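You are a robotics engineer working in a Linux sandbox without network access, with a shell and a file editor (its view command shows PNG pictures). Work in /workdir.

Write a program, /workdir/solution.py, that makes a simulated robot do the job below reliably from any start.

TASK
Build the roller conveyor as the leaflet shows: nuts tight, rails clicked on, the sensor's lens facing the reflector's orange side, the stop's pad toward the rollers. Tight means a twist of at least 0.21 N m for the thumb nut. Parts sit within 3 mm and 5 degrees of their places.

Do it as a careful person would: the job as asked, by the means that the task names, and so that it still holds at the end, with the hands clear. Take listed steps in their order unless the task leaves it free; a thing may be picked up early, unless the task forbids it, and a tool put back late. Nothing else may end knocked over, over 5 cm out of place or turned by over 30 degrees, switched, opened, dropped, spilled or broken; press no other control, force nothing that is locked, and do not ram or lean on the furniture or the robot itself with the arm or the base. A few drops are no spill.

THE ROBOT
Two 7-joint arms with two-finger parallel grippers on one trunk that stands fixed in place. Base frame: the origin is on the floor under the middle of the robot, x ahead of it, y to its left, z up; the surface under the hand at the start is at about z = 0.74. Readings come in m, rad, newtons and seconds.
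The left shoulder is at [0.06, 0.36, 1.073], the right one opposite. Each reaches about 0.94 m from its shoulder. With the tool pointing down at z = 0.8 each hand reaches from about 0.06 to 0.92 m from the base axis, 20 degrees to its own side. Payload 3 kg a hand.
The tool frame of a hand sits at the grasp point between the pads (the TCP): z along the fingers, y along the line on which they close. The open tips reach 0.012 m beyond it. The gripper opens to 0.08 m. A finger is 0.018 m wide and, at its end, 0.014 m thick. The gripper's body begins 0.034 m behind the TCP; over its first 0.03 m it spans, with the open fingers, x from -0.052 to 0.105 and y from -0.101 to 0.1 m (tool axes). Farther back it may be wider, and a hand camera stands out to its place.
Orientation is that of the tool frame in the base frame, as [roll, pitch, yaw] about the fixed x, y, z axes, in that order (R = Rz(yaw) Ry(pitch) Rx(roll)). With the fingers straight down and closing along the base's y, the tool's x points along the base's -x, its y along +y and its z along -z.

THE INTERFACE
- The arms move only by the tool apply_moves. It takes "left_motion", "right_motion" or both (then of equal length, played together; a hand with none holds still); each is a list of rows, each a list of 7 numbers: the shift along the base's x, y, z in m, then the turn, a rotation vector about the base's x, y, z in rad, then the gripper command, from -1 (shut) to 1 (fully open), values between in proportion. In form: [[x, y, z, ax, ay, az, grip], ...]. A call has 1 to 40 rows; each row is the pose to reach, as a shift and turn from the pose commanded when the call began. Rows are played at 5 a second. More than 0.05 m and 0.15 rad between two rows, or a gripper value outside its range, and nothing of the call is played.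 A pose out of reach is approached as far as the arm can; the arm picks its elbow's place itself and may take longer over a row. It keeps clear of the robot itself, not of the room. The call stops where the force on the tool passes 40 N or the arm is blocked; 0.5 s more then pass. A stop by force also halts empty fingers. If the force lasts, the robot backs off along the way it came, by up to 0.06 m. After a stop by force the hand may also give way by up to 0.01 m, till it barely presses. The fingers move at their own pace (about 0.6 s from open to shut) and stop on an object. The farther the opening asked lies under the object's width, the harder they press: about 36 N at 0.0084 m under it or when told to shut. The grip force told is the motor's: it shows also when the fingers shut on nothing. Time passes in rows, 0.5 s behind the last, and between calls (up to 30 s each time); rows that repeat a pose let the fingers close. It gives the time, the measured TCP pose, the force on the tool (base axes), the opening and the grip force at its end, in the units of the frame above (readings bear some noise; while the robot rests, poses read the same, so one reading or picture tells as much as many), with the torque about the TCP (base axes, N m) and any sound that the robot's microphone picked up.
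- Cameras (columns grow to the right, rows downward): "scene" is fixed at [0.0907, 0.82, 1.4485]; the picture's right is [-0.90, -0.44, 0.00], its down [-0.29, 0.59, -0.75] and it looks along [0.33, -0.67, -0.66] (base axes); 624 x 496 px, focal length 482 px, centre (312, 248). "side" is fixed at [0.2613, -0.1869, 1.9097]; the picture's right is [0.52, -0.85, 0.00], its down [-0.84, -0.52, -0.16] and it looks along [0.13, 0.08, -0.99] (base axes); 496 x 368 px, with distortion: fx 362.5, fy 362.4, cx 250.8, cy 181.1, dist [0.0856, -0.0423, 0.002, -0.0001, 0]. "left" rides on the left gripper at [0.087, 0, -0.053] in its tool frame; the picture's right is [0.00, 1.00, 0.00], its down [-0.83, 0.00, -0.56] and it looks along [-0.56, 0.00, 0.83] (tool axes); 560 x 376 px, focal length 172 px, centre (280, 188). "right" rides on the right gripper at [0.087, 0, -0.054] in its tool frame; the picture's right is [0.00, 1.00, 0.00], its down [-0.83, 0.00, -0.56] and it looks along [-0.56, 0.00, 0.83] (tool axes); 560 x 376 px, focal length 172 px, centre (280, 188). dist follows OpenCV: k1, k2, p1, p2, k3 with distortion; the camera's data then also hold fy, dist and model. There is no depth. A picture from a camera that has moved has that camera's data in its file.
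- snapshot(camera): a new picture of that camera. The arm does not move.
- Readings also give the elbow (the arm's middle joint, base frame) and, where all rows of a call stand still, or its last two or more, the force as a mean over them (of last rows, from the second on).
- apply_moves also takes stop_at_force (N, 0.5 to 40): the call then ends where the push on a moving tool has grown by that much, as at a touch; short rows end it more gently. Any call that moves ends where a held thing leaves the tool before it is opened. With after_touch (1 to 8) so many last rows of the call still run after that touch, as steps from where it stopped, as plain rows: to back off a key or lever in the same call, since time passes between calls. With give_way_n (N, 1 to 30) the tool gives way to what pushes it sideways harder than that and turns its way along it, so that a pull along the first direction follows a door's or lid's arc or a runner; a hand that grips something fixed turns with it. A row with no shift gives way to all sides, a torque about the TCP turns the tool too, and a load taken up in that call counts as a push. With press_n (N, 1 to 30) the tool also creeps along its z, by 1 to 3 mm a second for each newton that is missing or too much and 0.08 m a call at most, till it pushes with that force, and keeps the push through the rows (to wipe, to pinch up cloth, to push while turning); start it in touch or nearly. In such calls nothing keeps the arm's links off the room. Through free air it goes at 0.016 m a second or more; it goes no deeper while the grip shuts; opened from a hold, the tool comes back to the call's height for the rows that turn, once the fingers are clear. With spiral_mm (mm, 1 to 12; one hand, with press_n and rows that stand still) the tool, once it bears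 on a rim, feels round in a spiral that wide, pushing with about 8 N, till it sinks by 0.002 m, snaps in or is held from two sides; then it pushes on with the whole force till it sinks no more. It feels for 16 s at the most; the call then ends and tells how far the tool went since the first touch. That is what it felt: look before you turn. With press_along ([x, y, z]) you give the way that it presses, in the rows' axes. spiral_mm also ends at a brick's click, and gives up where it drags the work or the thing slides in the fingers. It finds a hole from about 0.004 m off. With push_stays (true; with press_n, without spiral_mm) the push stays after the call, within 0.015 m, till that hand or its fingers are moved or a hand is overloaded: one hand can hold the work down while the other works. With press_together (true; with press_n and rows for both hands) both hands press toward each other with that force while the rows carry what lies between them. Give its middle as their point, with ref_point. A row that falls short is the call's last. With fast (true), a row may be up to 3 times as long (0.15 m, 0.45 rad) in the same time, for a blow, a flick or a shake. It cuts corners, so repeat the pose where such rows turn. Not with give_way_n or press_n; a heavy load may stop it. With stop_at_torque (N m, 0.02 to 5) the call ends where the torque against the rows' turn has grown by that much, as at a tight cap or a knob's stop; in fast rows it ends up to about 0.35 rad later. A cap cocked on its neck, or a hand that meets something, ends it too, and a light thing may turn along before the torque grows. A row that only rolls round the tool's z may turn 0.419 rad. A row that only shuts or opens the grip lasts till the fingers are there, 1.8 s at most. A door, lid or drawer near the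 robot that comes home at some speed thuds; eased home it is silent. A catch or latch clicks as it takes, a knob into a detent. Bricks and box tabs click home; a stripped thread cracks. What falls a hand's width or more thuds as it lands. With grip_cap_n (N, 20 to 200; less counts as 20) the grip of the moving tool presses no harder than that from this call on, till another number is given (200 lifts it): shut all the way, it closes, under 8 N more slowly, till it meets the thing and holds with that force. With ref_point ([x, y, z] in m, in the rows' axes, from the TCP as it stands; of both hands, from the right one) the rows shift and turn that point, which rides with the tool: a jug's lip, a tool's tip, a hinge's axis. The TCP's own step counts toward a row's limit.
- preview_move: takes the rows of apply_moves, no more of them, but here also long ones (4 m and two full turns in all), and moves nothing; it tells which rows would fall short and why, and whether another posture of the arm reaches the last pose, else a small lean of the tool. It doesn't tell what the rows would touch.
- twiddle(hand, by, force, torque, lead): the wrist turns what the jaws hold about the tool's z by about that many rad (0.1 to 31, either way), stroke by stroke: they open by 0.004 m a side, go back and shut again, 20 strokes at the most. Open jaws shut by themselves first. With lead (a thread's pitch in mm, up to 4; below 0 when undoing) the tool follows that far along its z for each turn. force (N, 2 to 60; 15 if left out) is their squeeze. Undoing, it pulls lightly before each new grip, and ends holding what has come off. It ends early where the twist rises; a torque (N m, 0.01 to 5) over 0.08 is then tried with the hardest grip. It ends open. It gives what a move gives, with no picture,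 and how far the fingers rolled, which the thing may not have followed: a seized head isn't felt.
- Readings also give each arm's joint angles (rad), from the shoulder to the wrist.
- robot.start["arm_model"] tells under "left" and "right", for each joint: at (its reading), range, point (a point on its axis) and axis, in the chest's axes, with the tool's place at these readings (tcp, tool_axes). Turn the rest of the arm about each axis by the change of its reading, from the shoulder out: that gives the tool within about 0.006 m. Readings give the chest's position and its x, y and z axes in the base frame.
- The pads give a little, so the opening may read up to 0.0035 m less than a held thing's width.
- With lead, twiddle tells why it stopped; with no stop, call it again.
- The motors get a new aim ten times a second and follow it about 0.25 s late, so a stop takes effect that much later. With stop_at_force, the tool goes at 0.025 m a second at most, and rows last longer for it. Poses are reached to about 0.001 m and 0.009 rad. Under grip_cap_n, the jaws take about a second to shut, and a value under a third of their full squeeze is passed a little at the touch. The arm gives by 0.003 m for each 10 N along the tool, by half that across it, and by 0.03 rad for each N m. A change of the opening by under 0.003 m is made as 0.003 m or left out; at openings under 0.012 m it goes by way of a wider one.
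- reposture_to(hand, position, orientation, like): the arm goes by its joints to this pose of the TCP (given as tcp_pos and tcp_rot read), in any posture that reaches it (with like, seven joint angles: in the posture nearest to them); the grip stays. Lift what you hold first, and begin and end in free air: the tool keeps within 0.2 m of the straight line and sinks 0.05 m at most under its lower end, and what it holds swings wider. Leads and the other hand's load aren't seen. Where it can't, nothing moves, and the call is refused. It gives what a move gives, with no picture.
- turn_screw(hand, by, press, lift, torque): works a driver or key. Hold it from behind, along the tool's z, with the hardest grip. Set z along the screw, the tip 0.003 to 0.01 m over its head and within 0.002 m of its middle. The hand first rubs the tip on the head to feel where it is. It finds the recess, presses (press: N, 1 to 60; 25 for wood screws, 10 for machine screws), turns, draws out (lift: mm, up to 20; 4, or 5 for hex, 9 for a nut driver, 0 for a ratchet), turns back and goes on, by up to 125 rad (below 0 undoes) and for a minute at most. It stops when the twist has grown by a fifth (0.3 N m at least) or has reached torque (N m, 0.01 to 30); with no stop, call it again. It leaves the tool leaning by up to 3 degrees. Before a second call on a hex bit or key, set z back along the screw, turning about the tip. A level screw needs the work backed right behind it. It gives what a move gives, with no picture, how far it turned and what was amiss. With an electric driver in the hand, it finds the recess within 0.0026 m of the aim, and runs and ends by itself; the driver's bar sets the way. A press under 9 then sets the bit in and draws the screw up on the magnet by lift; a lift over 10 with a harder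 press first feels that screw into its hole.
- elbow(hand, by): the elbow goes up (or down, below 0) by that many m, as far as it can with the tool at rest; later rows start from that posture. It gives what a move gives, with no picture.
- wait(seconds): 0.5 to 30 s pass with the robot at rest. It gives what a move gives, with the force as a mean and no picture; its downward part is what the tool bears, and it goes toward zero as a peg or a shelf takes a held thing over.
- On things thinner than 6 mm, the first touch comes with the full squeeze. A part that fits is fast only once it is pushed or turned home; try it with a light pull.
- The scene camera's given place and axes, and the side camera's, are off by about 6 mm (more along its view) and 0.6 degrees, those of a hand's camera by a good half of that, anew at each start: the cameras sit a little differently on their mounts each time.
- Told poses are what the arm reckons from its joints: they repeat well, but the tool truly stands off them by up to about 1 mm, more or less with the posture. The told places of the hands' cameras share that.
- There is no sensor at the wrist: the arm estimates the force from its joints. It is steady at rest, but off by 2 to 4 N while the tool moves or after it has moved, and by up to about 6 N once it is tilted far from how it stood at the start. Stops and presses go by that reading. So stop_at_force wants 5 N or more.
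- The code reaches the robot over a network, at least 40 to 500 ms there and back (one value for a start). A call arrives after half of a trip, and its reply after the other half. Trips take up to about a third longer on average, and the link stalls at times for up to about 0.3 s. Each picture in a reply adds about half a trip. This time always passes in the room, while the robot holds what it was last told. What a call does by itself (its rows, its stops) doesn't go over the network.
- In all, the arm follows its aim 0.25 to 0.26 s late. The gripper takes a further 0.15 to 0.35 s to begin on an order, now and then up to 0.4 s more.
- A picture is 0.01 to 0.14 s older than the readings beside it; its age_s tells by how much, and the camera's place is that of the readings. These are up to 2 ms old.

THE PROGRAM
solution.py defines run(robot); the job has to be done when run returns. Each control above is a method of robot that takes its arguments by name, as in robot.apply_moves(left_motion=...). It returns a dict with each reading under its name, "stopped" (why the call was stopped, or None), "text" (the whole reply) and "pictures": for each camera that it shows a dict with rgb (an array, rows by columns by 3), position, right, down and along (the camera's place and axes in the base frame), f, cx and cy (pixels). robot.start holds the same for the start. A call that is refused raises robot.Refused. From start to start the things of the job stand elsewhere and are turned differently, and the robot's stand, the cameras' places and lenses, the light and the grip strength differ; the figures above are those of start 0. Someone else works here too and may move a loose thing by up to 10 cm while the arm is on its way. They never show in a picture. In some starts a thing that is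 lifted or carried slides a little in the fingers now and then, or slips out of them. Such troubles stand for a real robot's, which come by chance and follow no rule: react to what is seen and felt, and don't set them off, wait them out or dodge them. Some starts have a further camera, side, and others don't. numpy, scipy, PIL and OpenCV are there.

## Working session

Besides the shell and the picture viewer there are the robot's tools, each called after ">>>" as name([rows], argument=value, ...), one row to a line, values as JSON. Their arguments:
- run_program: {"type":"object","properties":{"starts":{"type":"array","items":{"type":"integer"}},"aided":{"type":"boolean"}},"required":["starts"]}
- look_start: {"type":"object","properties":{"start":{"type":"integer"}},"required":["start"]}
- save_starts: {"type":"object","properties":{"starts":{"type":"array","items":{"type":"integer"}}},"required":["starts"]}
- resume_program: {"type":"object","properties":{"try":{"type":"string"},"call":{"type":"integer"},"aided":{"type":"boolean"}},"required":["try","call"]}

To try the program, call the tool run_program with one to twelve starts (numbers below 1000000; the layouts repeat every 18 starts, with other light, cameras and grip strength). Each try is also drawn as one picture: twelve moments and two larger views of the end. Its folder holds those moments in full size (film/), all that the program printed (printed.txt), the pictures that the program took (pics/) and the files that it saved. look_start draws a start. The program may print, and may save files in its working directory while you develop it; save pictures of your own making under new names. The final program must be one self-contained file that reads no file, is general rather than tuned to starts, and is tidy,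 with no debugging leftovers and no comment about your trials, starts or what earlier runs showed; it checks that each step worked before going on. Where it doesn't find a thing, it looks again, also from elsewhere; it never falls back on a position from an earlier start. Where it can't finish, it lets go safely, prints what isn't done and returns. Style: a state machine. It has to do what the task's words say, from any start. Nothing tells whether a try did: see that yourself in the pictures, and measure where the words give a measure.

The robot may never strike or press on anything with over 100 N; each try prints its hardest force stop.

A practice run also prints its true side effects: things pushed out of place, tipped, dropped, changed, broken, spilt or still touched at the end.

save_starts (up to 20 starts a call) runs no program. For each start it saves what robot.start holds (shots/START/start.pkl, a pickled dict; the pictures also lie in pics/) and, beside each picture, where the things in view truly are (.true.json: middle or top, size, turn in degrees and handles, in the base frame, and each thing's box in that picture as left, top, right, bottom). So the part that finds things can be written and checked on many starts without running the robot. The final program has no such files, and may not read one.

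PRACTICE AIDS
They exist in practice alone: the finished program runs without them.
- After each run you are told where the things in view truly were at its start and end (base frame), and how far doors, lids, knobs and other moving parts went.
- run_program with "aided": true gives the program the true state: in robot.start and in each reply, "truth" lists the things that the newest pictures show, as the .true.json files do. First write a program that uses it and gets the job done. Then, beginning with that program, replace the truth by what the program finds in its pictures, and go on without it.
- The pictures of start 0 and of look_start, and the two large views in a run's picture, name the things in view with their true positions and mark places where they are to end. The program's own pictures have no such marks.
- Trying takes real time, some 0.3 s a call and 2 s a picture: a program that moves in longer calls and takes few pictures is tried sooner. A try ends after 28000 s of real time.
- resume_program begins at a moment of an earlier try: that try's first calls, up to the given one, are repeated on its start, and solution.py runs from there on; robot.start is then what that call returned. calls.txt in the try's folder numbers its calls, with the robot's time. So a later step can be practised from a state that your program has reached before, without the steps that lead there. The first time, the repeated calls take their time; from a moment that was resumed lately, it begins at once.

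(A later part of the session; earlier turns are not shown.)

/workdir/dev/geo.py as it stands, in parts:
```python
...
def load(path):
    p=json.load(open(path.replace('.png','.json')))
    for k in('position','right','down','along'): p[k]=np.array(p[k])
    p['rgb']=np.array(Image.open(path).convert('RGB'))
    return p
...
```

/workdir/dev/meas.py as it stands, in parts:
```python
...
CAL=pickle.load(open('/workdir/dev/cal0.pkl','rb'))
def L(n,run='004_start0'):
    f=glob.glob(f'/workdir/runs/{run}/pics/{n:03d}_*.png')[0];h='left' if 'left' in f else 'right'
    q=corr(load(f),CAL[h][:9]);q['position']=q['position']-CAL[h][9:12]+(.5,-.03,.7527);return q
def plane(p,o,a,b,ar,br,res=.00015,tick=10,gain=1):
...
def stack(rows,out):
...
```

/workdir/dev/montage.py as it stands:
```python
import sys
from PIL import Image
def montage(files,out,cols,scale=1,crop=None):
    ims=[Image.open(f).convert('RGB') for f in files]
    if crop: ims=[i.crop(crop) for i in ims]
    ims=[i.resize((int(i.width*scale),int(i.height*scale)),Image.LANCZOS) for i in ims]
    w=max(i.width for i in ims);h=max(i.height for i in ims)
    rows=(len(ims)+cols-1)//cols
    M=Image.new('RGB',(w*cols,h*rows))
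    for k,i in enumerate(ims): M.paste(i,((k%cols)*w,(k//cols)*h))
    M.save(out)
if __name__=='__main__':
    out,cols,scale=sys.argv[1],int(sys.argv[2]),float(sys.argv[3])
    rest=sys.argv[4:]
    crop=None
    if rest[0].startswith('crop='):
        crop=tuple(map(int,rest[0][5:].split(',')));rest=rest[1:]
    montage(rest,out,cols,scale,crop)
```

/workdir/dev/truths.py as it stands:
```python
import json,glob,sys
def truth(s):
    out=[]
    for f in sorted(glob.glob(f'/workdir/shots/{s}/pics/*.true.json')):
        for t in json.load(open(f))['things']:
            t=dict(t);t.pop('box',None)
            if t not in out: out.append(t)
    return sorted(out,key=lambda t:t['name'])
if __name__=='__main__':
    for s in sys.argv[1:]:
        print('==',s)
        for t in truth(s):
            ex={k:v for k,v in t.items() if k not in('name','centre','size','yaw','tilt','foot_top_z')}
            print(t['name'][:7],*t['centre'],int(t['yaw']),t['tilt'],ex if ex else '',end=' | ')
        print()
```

View /workdir/start0/pics/000_scene.png

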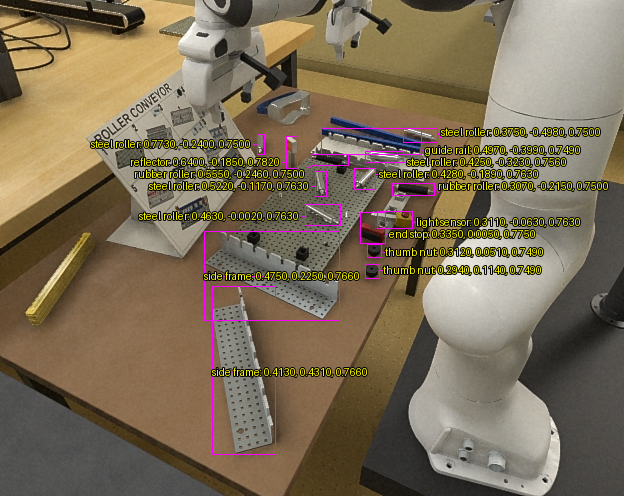

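```bash
cd /workdir && ls runs/007_start1/pics/*.png | xargs -n1 basename | tr '\n' ' '; echo; tail -c 3000 runs/009_start0/printed.txt; tail -30 runs/009_start0/calls.txt | cut -c1-260; sed -n '/^def run/,$p' solution.py
```

```text
000_left.png 000_right.png 000_scene.png 000_side.png 003_left.png 006_left.png 008_left.png 012_left.png 015_left.png 017_left.png 019_left.png 022_left.png 024_left.png 026_left.png 029_left.png 031_left.png 035_right.png 038_right.png 040_right.png 044_right.png 047_right.png 049_right.png 051_right.png 054_right.png 056_right.png 058_right.png 061_right.png 063_right.png 065_scene.png 
S t=4.9 [ 0.4993 -0.1003  0.9995] F [-0.3, 1.3, -0.9] T [-0.13, -0.16, -0.12] w 0.0801 g 0.0
STOPPED stopped in row 13 (left hand): the force on the tool passed its limit at 44 N (the readings are from after the stop) (hand on the other arm); the commanded pose is now the measured one
S t=12.6 [ 0.4928 -0.1     0.9979] F [-0.6, 1.8, -1.6] T [-0.12, 0.01, -0.1] w 0.02 g 0.0
STOPPED stopped in row 5 (left hand): the force on the tool passed its limit at 45 N (the readings are from after the stop) (hand on the other arm); the commanded pose is now the measured one
S t=14.3 [ 0.4851 -0.0955  0.9969] F [-0.8, 0.9, -2.0] T [-0.2, -0.16, -0.09] w 0.02 g 0.0
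grip t=25.2 [ 0.4954 -0.4003  0.7558] F [0.2, 0.4, 0.3] T [-0.06, 0.2, 0.11] w 0.0112 g 36.3
lift t=26.5 [ 0.4952 -0.4001  0.8753] F [-1.1, 0.3, -3.3] T [0.04, -0.09, -0.17] w 0.0112 g 36.0
STOPPED stopped in row 10 (left hand): the force on the tool passed its limit at 40 N (the readings are from after the stop); the commanded pose is now the measured one
grip t=54.0 [ 0.6402 -0.1913  0.8156] F [-0.1, -0.1, -0.4] T [-0.05, -0.19, -0.01] w 0.0135 g 36.3
lift t=55.2 [ 0.6406 -0.1913  0.9359] F [-0.1, 1.2, -1.5] T [-0.08, 0.01, -0.1] w 0.0135 g 36.4
grip t=82.8 [ 0.3356 -0.0007  0.8008] F [-0.2, 1.3, 0.2] T [-0.03, -0.12, -0.02] w 0.0114 g 36.1
lift t=83.9 [ 0.3355 -0.0014  0.9208] F [0.0, 1.3, -1.7] T [-0.18, -0.06, -0.11] w 0.0114 g 35.6
grip t=110.0 [ 0.2889 -0.0795  0.903 ] F [-1.1, 0.3, -1.7] T [0.04, -0.16, -0.08] w 0.0 g 25.4
lift t=111.2 [ 0.2888 -0.0802  1.0228] F [-0.4, 0.0, -1.8] T [0.01, -0.24, 0.01] w 0.0 g 26.2
65 84.0 s snapshot
66 87.2 s apply_moves
67 87.3 s snapshot
68 89.9 s apply_moves
69 90.0 s snapshot
70 91.2 s apply_moves
71 91.2 s snapshot
72 94.4 s apply_moves
73 94.5 s snapshot
74 94.6 s snapshot
75 96.8 s apply_moves
76 100.1 s apply_moves
77 100.8 s apply_moves
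78 102.6 s apply_moves
79 103.8 s apply_moves
80 106.4 s apply_moves
81 108.1 s apply_moves
82 108.2 s snapshot
83 110.0 s apply_moves
84 111.2 s apply_moves
85 111.3 s snapshot
86 113.3 s apply_moves
87 113.3 s snapshot
88 116.0 s apply_moves
89 116.0 s snapshot
90 117.2 s apply_moves
91 117.3 s snapshot
92 120.5 s apply_moves
93 120.6 s snapshot
94 120.7 s snapshot
def run(robot):
    R=dict(robot.start);A={h:Arm(robot,R,h) for h in HANDS};l,r=A['left'],A['right']
    S=np.array([.5,-.1,1.0])
    l.go(tool_pose([.45,.3,1.05]))
    r.go(tool_pose(S,90*DEG));r.say('S');r.snap()
    lookat(l,S+(0,0,.03),.17,-90,-75)
    r.opening=.02;r.go(tool_pose(S,0));r.say('S');r.snap();l.snap()
    r.go(tool_pose(S,-80*DEG));r.say('S');r.snap();l.snap()
    lookat(l,S+(0,0,.10),.3,-90,-75)
    r.go(tool_pose(S,0));r.snap();l.snap()
    l.go(tool_pose([.45,.3,1.05],-90*DEG,-75*DEG))
    p=(.497,-.399,.7545)
    pick(r,p,3,.026)
    r.go(tool_pose(S,0));r.snap()
    lookat(l,S,.12,-90,-75)
    lookat(l,S,.12,-90,-110)
    lookat(l,S+(0,.15,0),.1,-90,-75)
    r.go(tool_pose(S,90*DEG));r.snap();l.snap()
    l.go(tool_pose([.45,.3,1.05],-90*DEG,-75*DEG))
    put(r,p,3,.026)
    p=(.64,-.185,.815)
    pick(r,p,-29,.035)
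    r.go(tool_pose(S,0));r.snap()
    lookat(l,S-(0,0,.03),.13,-90,-75)
    lookat(l,S-(0,0,.03),.18,-90,-75)
    r.go(tool_pose(S,90*DEG));r.snap();l.snap()
    l.go(tool_pose([.45,.3,1.05],-90*DEG,-75*DEG))
    put(r,p,-29,.035)
    p=(.335,.005,.80)
    pick(r,p,88,.035)
    r.go(tool_pose(S,0));r.snap()
    lookat(l,S-(0,0,.03),.13,-90,-75)
    lookat(l,S-(0,0,.03),.18,-90,-75)
    r.go(tool_pose(S,90*DEG));r.snap();l.snap()
    l.go(tool_pose([.45,.3,1.05],-90*DEG,-75*DEG))
    put(r,(.3,-.45,.8),88,.035)
    p=(.288,-.074,.765)
    pick(r,p,24,.045)
    r.go(tool_pose(S,0));r.snap()
    lookat(l,S,.14,-90,-75)
    lookat(l,S,.18,-90,-75)
    r.go(tool_pose(S,90*DEG));r.snap();l.snap()
```

```bash
cd /workdir && cat > dev/ds.py <<'E'
import glob,os
def rundir(s):
    return '/workdir/runs/'+('006_start0' if s==0 else f'007_start{s}' if s<10 else f'008_start{s}')
def files(s,h):
    return sorted(glob.glob(rundir(s)+f'/pics/*_{h}.png'))
E
cd dev && python montage.py ../v/a.png 3 1.15 $(python -c "
from ds import *
print(*[files(s,'left')[6] for s in range(9)])")
```

```text
(no output)
```

View /workdir/v/a.png

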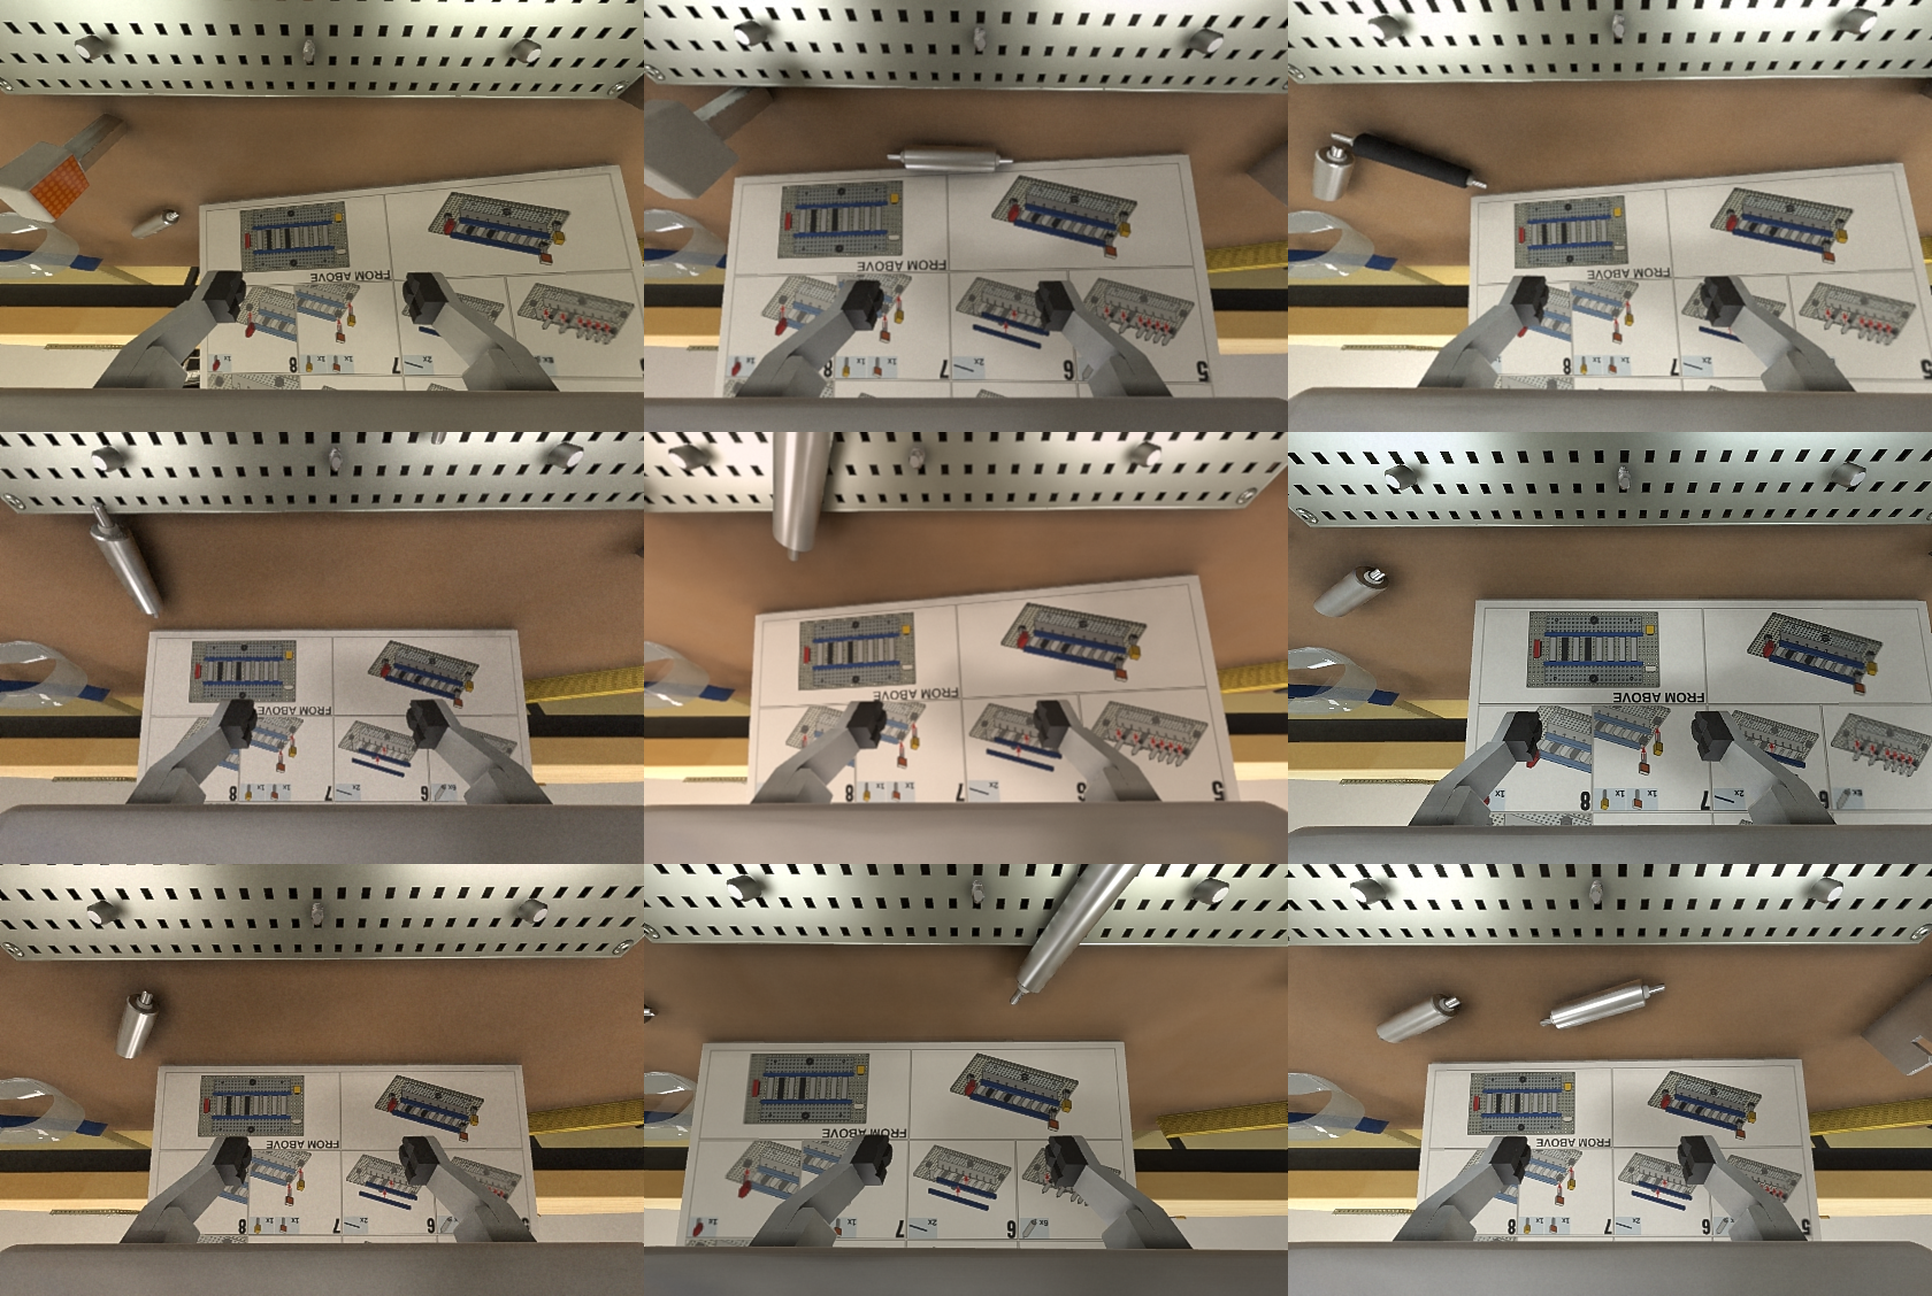

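```bash
cd /workdir/dev && python montage.py ../v/a.png 3 1.9 crop=40,120,330,260 $(python -c "
from ds import *
print(*[files(s,'left')[6] for s in range(9,18)])")
```

```text
(no output)
```

View /workdir/v/a.png

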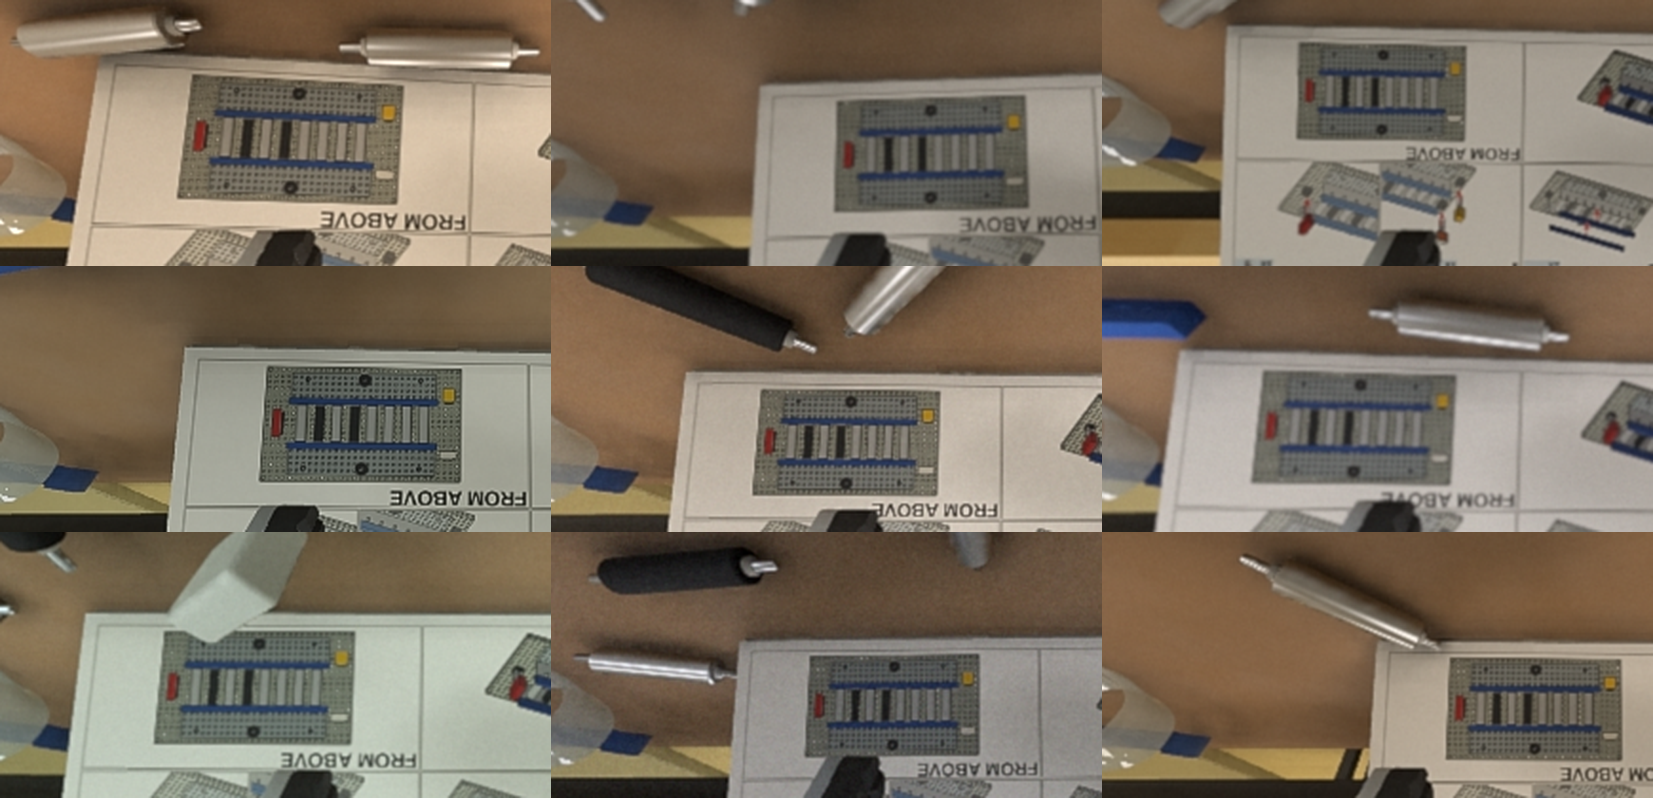

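```bash
cd /workdir
cd dev && cat > m9.py <<'E'
from meas import *
R='009_start0'
def toolpose(n):
    f=glob.glob(f'/workdir/runs/{R}/pics/{n:03d}_*.png')[0];p=load(f);assert 'right' in f
    A=np.stack([p['right'],p['down'],p['along']],1)
    s,c=np.sin(np.radians(34)),np.cos(np.radians(34))
    d=pickle.load(open('/workdir/shots/0/start.pkl','rb'));q=d['pictures']['right']
    R0=Rot.from_euler('xyz',d['right_tcp_rot']).as_matrix()
    M=R0.T@np.stack([q['right'],q['down'],q['along']],1);t=R0.T@(np.array(q['position'])-d['right_tcp_pos'])
    Rt=A@M.T;return Rt,p['position']-Rt@t-CAL['right'][9:12]+(.5,-.03,.7527)
if __name__=='__main__':
    print(sorted(x[-13:-4] for x in glob.glob(f'/workdir/runs/{R}/pics/*.png')))
    rows=[]
    Rt,t=toolpose(4);x,y,z=Rt.T;print(Rt,t)
    a=plane(L(6,R),t,y,z,(-120,120),(-130,20),.0003,gain=1.4)
    Rt,t=toolpose(9);x,y,z=Rt.T
    b=plane(L(10,R),t,x,z,(-80,140),(-130,20),.0003,gain=1.4)
    Rt,t=toolpose(12);x,y,z=Rt.T
    c=plane(L(13,R),t,y,z,(-120,120),(-130,20),.0003,gain=1.4)
    Rt,t=toolpose(17);x,y,z=Rt.T
    d=plane(L(18,R),t,x,z,(-150,200),(-300,20),.0005,tick=20,gain=1.4)
    stack([[a,b],[c,d]],'a.png')
E
python m9.py
```

```text
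['/000_left', '/000_side', '/006_left', '/010_left', '/013_left', '/015_left', '/018_left', '/032_left', '/034_left', '/036_left', '/040_left', '/058_left', '/060_left', '/064_left', '/082_left', '/084_left', '/088_left', '/106_left', '/108_left', '/112_left', '000_right', '000_scene', '003_right', '009_right', '012_right', '017_right', '023_right', '027_right', '029_right', '039_right', '050_right', '053_right', '056_right', '063_right', '074_right', '077_right', '080_right', '087_right', '098_right', '101_right', '104_right', '111_right']Traceback (most recent call last):
  File "/workdir/dev/m9.py", line 14, in <module>
    Rt,t=toolpose(4);x,y,z=Rt.T;print(Rt,t)
         ~~~~~~~~^^^
  File "/workdir/dev/m9.py", line 4, in toolpose
    f=glob.glob(f'/workdir/runs/{R}/pics/{n:03d}_*.png')[0];p=load(f);assert 'right' in f
      ~~~~~~~~~~~~~~~~~~~~~~~~~~~~~~~~~~~~~~~~~~~~~~~~~~^^^
IndexError: list index out of range
```

View /workdir/v/a.png

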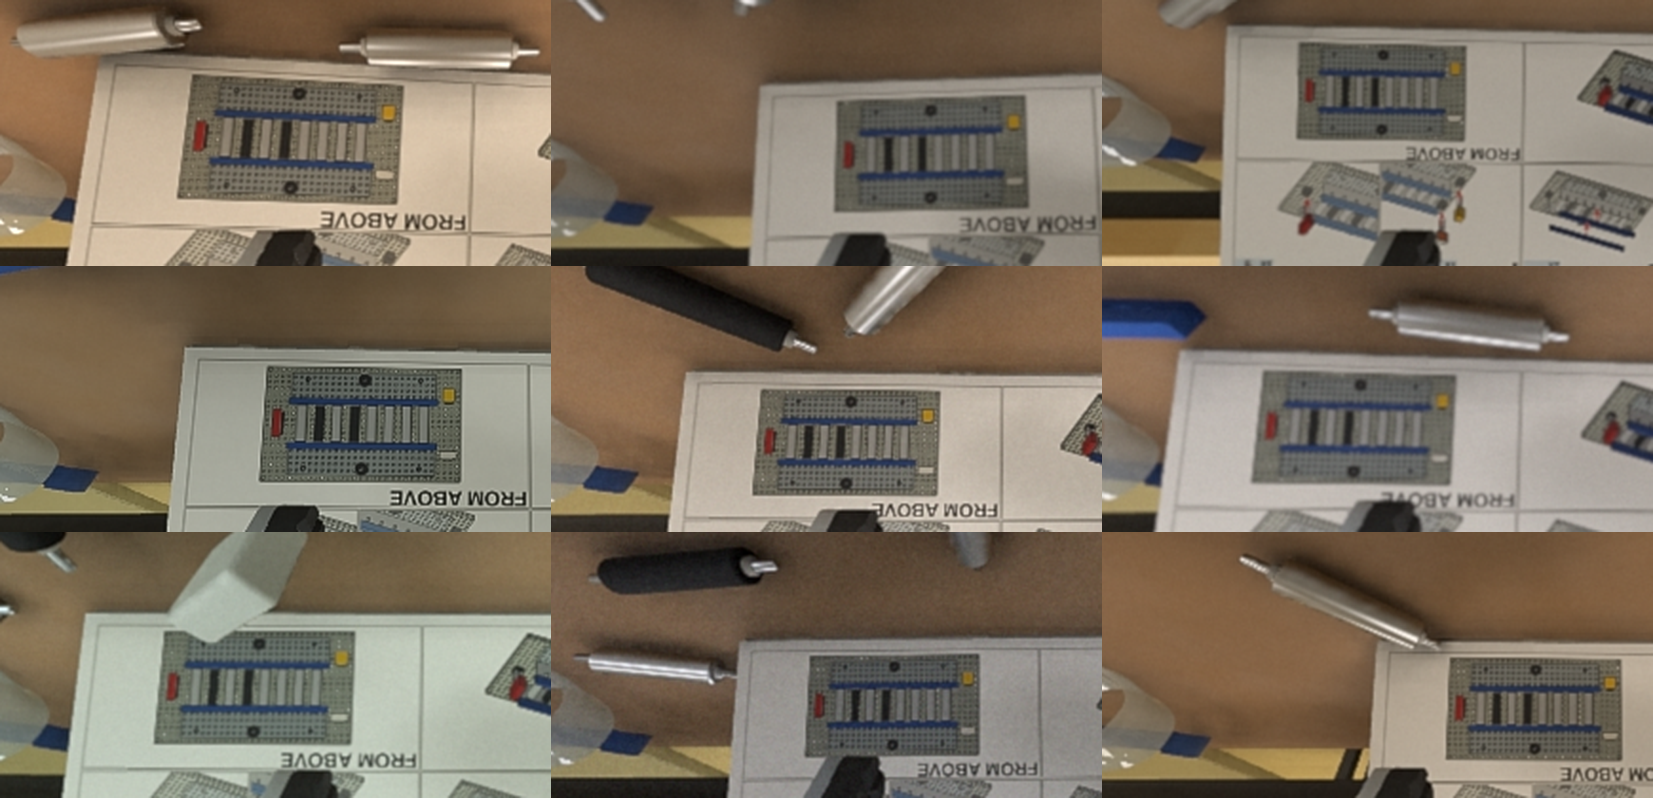

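```bash
cd /workdir/dev && rm ../v/a.png; sed -i 's/toolpose(4)/toolpose(3)/' m9.py && python m9.py | tail -3
```

```text
[[-0.0006 -1.     -0.0011]
 [-0.9999  0.0005 -0.006 ]
 [ 0.006   0.0011 -0.9999]] [ 0.4982 -0.1007  0.9989]
```

View /workdir/v/a.png

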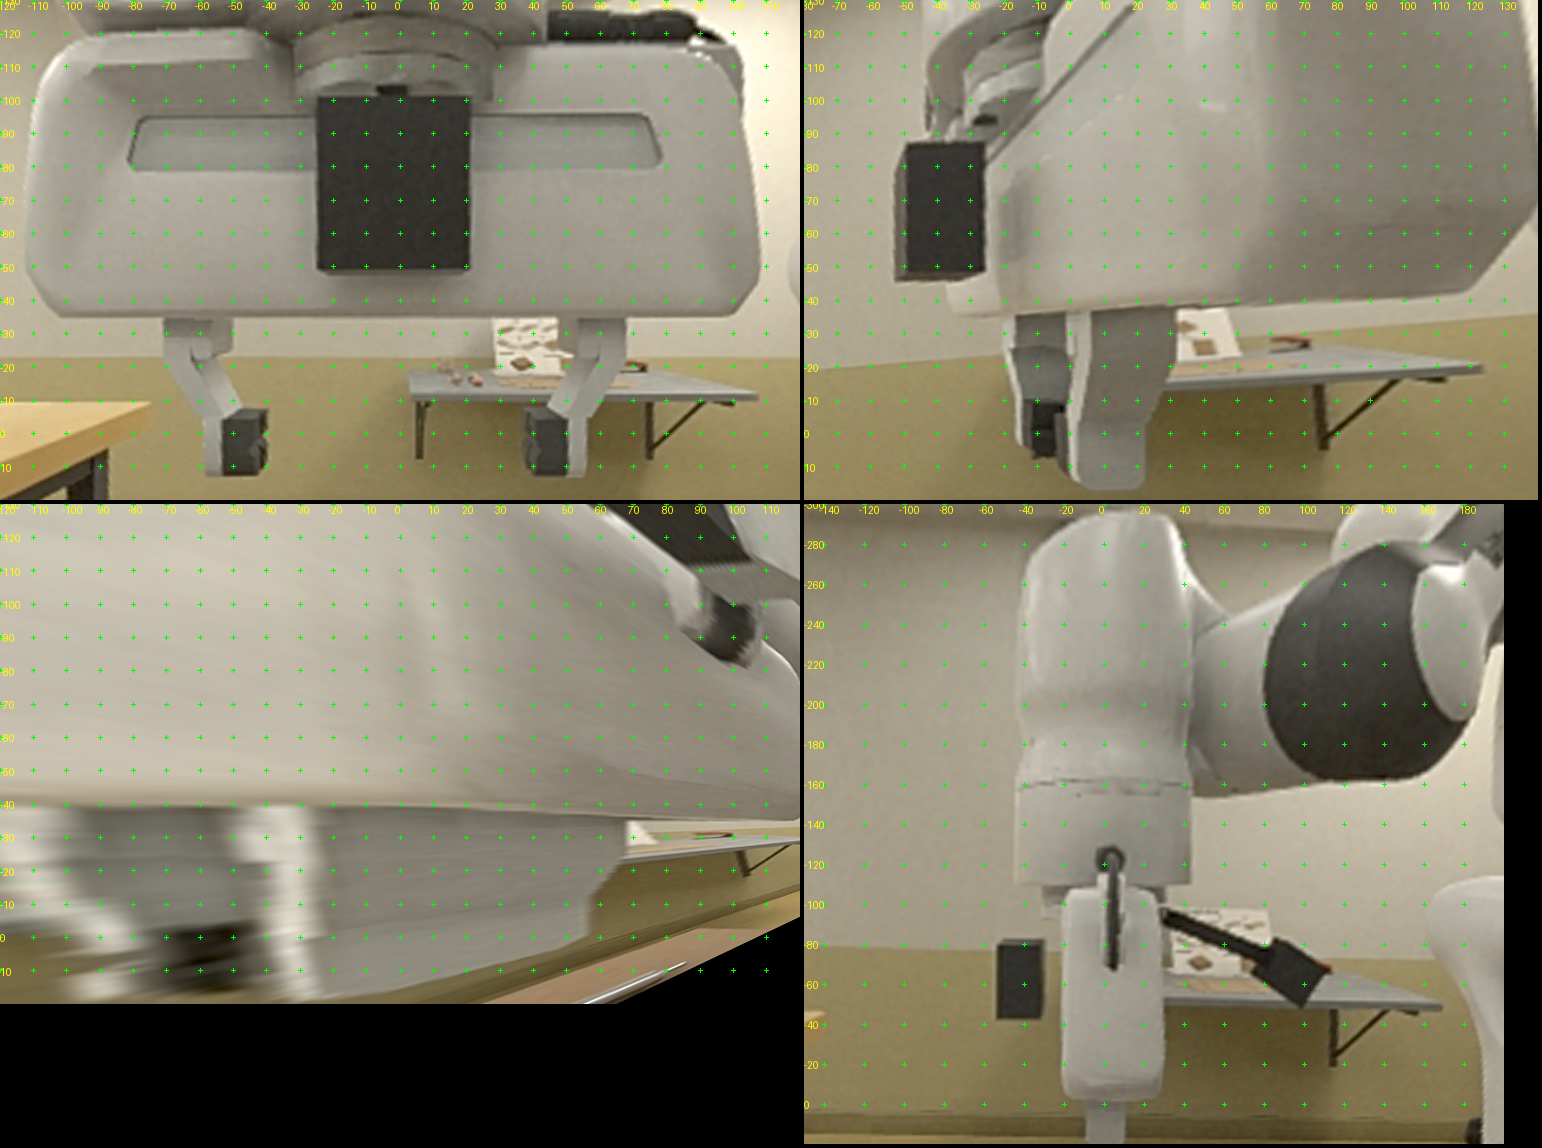

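```bash
cd /workdir/dev && cat > m9b.py <<'E'
from m9 import *
Rt,t=toolpose(29);x,y,z=Rt.T
a=plane(L(32,R),t+y*.006,x,z,(-160,160),(-20,30),.0002,gain=1.8)
b=plane(L(34,R),t+z*.016,x,y,(-160,160),(-25,25),.0002,gain=2.2)
Rt,t=toolpose(39);x,y,z=Rt.T
c=plane(L(40,R),t-x*.1495,y,z,(-20,20),(-15,30),.0001,tick=5,gain=2.)
Rt,t=toolpose(56);x,y,z=Rt.T
d=plane(L(58,R),t+y*.0065,x,z,(-25,25),(-15,85),.00015,tick=5,gain=1.5)
Rt,t=toolpose(63);x,y,z=Rt.T
e=plane(L(64,R),t-x*.006,y,z,(-15,15),(-15,85),.00015,tick=5,gain=1.5)
Rt,t=toolpose(80);x,y,z=Rt.T
f=plane(L(82,R),t+y*.0065,x,z,(-35,35),(-15,85),.00015,tick=5,gain=1.5)
Rt,t=toolpose(87);x,y,z=Rt.T
g=plane(L(88,R),t-x*.006,y,z,(-35,35),(-15,85),.00015,tick=5,gain=1.5)
stack([[a],[b],[d,e,f,g],[c]],'a.png')
E
python m9b.py
```

```text
(no output)
```

View /workdir/v/a.png

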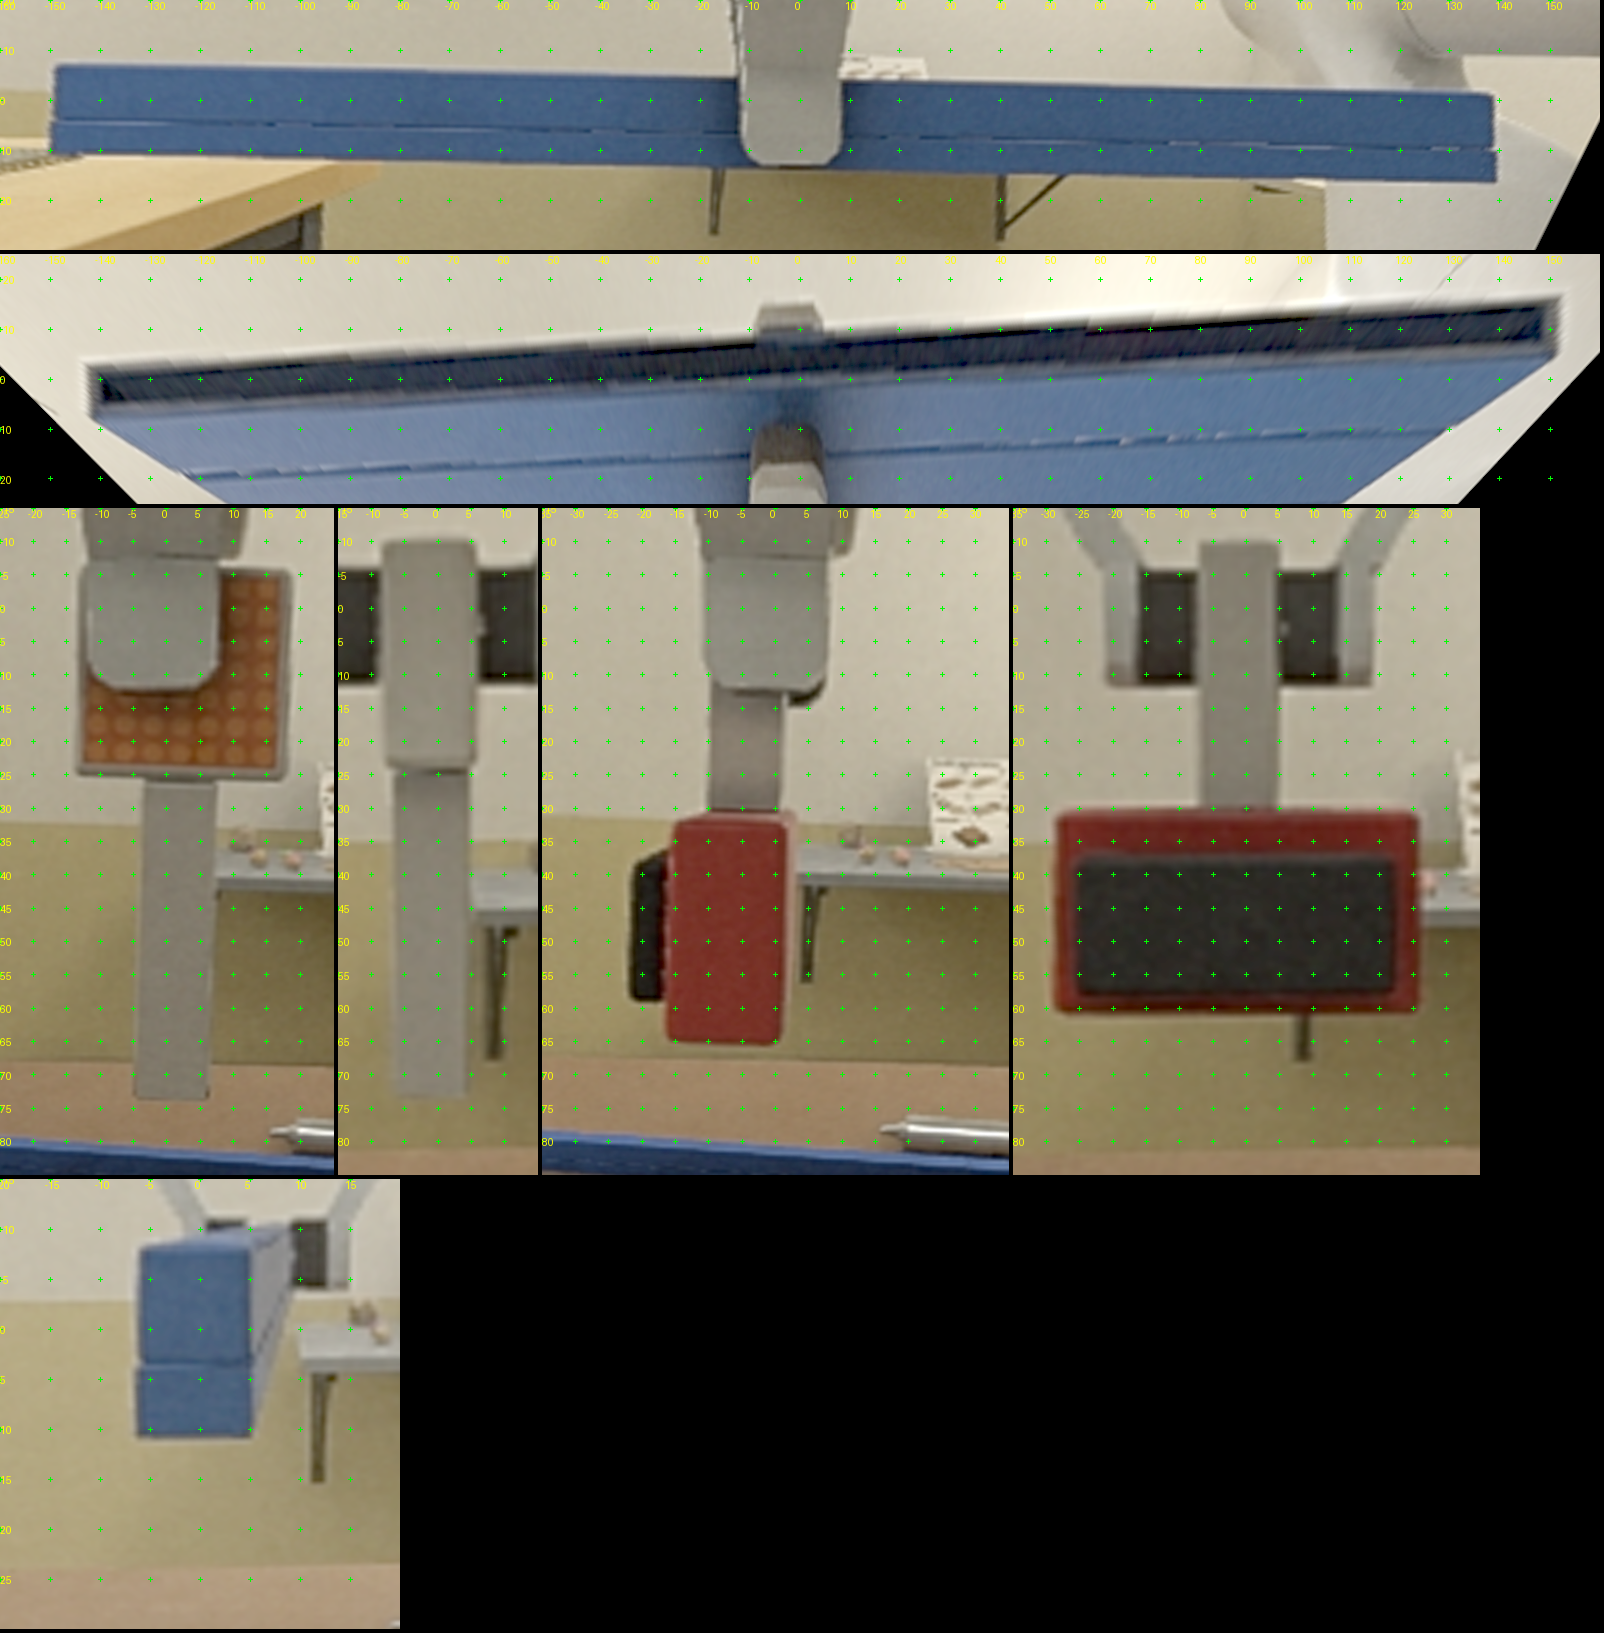

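```bash
cd /workdir
python dev/truths.py 0; python - <<'E'
import pickle,numpy as np
d=pickle.load(open('/workdir/shots/0/start.pkl','rb'))
for k,v in d.items():
    if k not in('pictures',): print(k,':',str(v)[:1800])
print(pickle.load(open('/workdir/dev/cal0.pkl','rb')))
E
```

```text
== 0
end sto 0.335 0.005 0.775 -92 180  | guide r 0.497 -0.399 0.749 3 0  | light s 0.311 -0.063 0.763 -66 99  | reflect 0.64 -0.185 0.782 151 0  | rubber  0.307 -0.215 0.75 100 26  | rubber  0.555 -0.246 0.75 96 26  | side fr 0.475 0.225 0.766 175 0  | side fr 0.413 0.431 0.766 132 0  | steel r 0.428 -0.189 0.763 -6 4  | steel r 0.425 -0.323 0.756 -77 4  | steel r 0.463 -0.002 0.763 73 4  | steel r 0.375 -0.498 0.75 -97 94  | steel r 0.522 -0.117 0.763 32 4  | steel r 0.773 -0.24 0.75 -150 116  | thumb n 0.294 0.114 0.749 -12 0  | thumb n 0.312 0.051 0.749 -107 0  | 
stopped : None
text : clock: 0.0
left_tcp_pos: [0.5861, 0.1287, 1.058]
left_tcp_rot: [-3.141, -0.002, 3.142]
left_ft_force: [0.0, 0.0, 0.0]
left_wrist_torque: [0.0, 0.0, 0.0]
left_grip_width: 0.0801
left_finger_force: 0.0
left_joint angles: [0.319, 0.093, 0.098, 1.986, -0.01, 1.063, 0.422]
left_elbow: [0.163, 0.3182, 1.38]
right_tcp_pos: [0.5672, -0.3662, 1.0128]
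right_tcp_rot: [-3.141, 0.0, 3.141]
right_ft_force: [0.0, 0.0, 0.0]
right_wrist_torque: [0.0, 0.0, 0.0]
right_grip_width: 0.0801
right_finger_force: 0.0
right_joint angles: [-0.016, -0.051, 0.002, 2.29, 0.0, 0.902, -0.012]
right_elbow: [0.127, -0.361, 1.393]
chest position: [0.0, -0.0001, 1.073]
chest axes: [[1.0, 0.0004, 0.0], [-0.0004, 1.0, 0.0], [0.0, 0.0, 1.0]]
clock : 0.0
left_tcp_pos : [0.5861, 0.1287, 1.058]
left_tcp_rot : [-3.141, -0.002, 3.142]
left_ft_force : [0.0, 0.0, 0.0]
left_wrist_torque : [0.0, 0.0, 0.0]
left_grip_width : 0.0801
left_finger_force : 0.0
left_joint angles : [0.319, 0.093, 0.098, 1.986, -0.01, 1.063, 0.422]
left_elbow : [0.163, 0.3182, 1.38]
right_tcp_pos : [0.5672, -0.3662, 1.0128]
right_tcp_rot : [-3.141, 0.0, 3.141]
right_ft_force : [0.0, 0.0, 0.0]
right_wrist_torque : [0.0, 0.0, 0.0]
right_grip_width : 0.0801
right_finger_force : 0.0
right_joint angles : [-0.016, -0.051, 0.002, 2.29, 0.0, 0.902, -0.012]
right_elbow : [0.127, -0.361, 1.393]
chest position : [0.0, -0.0001, 1.073]
chest axes : [[1.0, 0.0004, 0.0], [-0.0004, 1.0, 0.0], [0.0, 0.0, 1.0]]
arm_model : {'left': {'at': [0.31887, 0.0932, 0.09844, 1.98671, -0.0103, 1.06308, 0.42185], 'range': [[-2.86234, 2.86234], [-1.72788, 1.72788], [-2.86234, 2.86234], [0.10472, 3.03687], [-2.86234, 2.86234], [-0.57596, 3.12414], [-3.64774, 2.07694]], 'point': [[0.06, 0.36, 0.0], [0.06, 0.36, 0.0], [0.0879, 0.3508, 0.3146], [0.163, 0.3174, 0.307], [0.506, 0.1644, 0.192], [0.506, 0.1644, 0.192], [0.5861, 0.1284, 0.0849]], 'axis': [[0.0, 0.0, -1.0], [0.3135, 0.9496, 0.0], [-0.0884, 0.0292, -0.9957], [0.405, 0.9143, -0.0091], [-0.7967, 0.3578, 0.487], [0.4096, 0.9123, -0.0002], [0.0009, -0.0002, 1.0]], 'slides': [False, False, False, False, False, False, False], 'tcp': [0.586, 0.1284, -0.0151], 'tool_axes':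 [[-1.0, 0.0002, 0.0009], [0.0002, 1.0, 0.0002], [-0.0009, 0.0002, -1.0]]}, 'right': {'at': [-0.01518, -0.05061, 0.00262, 2.28952, -0.00017, 0.90216, -0.01309], 'range': [[-2.86234, 2.86234], [-1.72788, 1.72788], [-2.86234, 2.86234], [0.10472, 3.03687], [-2.86234, 2.86234], [-0.57596, 3.12414], [-3.64774, 2.07694]], 'point': [[0.06, -0.36, 0.0], [0.06, -0.36, 0.0], [0.044, -0.3598, 0.3156], [0.1264, -0.3608, 0.3198], [0.4789, -0.3653, 0.1467], [0.4789, -0.3653, 0.1467], [0.567, -0.3664, 0.0397]], 'axis': [[0.0, 0.0, 1.0], [0.0153, 0.9999, 0.0], [-0.0506, 0.0008, 0.9987], [0.0127, 0.9999, -0.0001], [0.785, -0.01, -0.6195], [0.0126, 0.9999, -0.0002], [0.0006, -0.0002, -1.0]], 'slides': [False, False, False, False, False, False, False], 'tcp': [0.567, -0.3664, -0.0603], 'tool_axes': [[-1.0, -0.0004, -0.0006], [-0.0004, 1.0, -0.0002], [0.0006, -0.0002, -1.0]]}}
{'left': array([-1.73742297e-03,  3.26398625e-03,  4.81692402e-03,  8.24462012e-04,
        1.53274832e-03, -7.83503179e-03,  0.00000000e+00, -5.00000000e-01,
       -5.00000000e-01,  4.99861184e-01, -2.88595568e-02,  7.52364757e-01,
       -1.59455605e-04,  1.27000000e-02,  1.27000000e-02]), 'right': array([ 8.11618929e-04,  1.40395136e-03,  1.14112627e-02, -1.13746697e-03,
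        2.20388446e-04, -2.39036312e-03,  0.00000000e+00, -5.00000000e-01,
       -5.00000000e-01,  5.00514670e-01, -3.04306074e-02,  7.53464051e-01,
        6.99777480e-05,  1.27000000e-02,  1.27000000e-02])}
```

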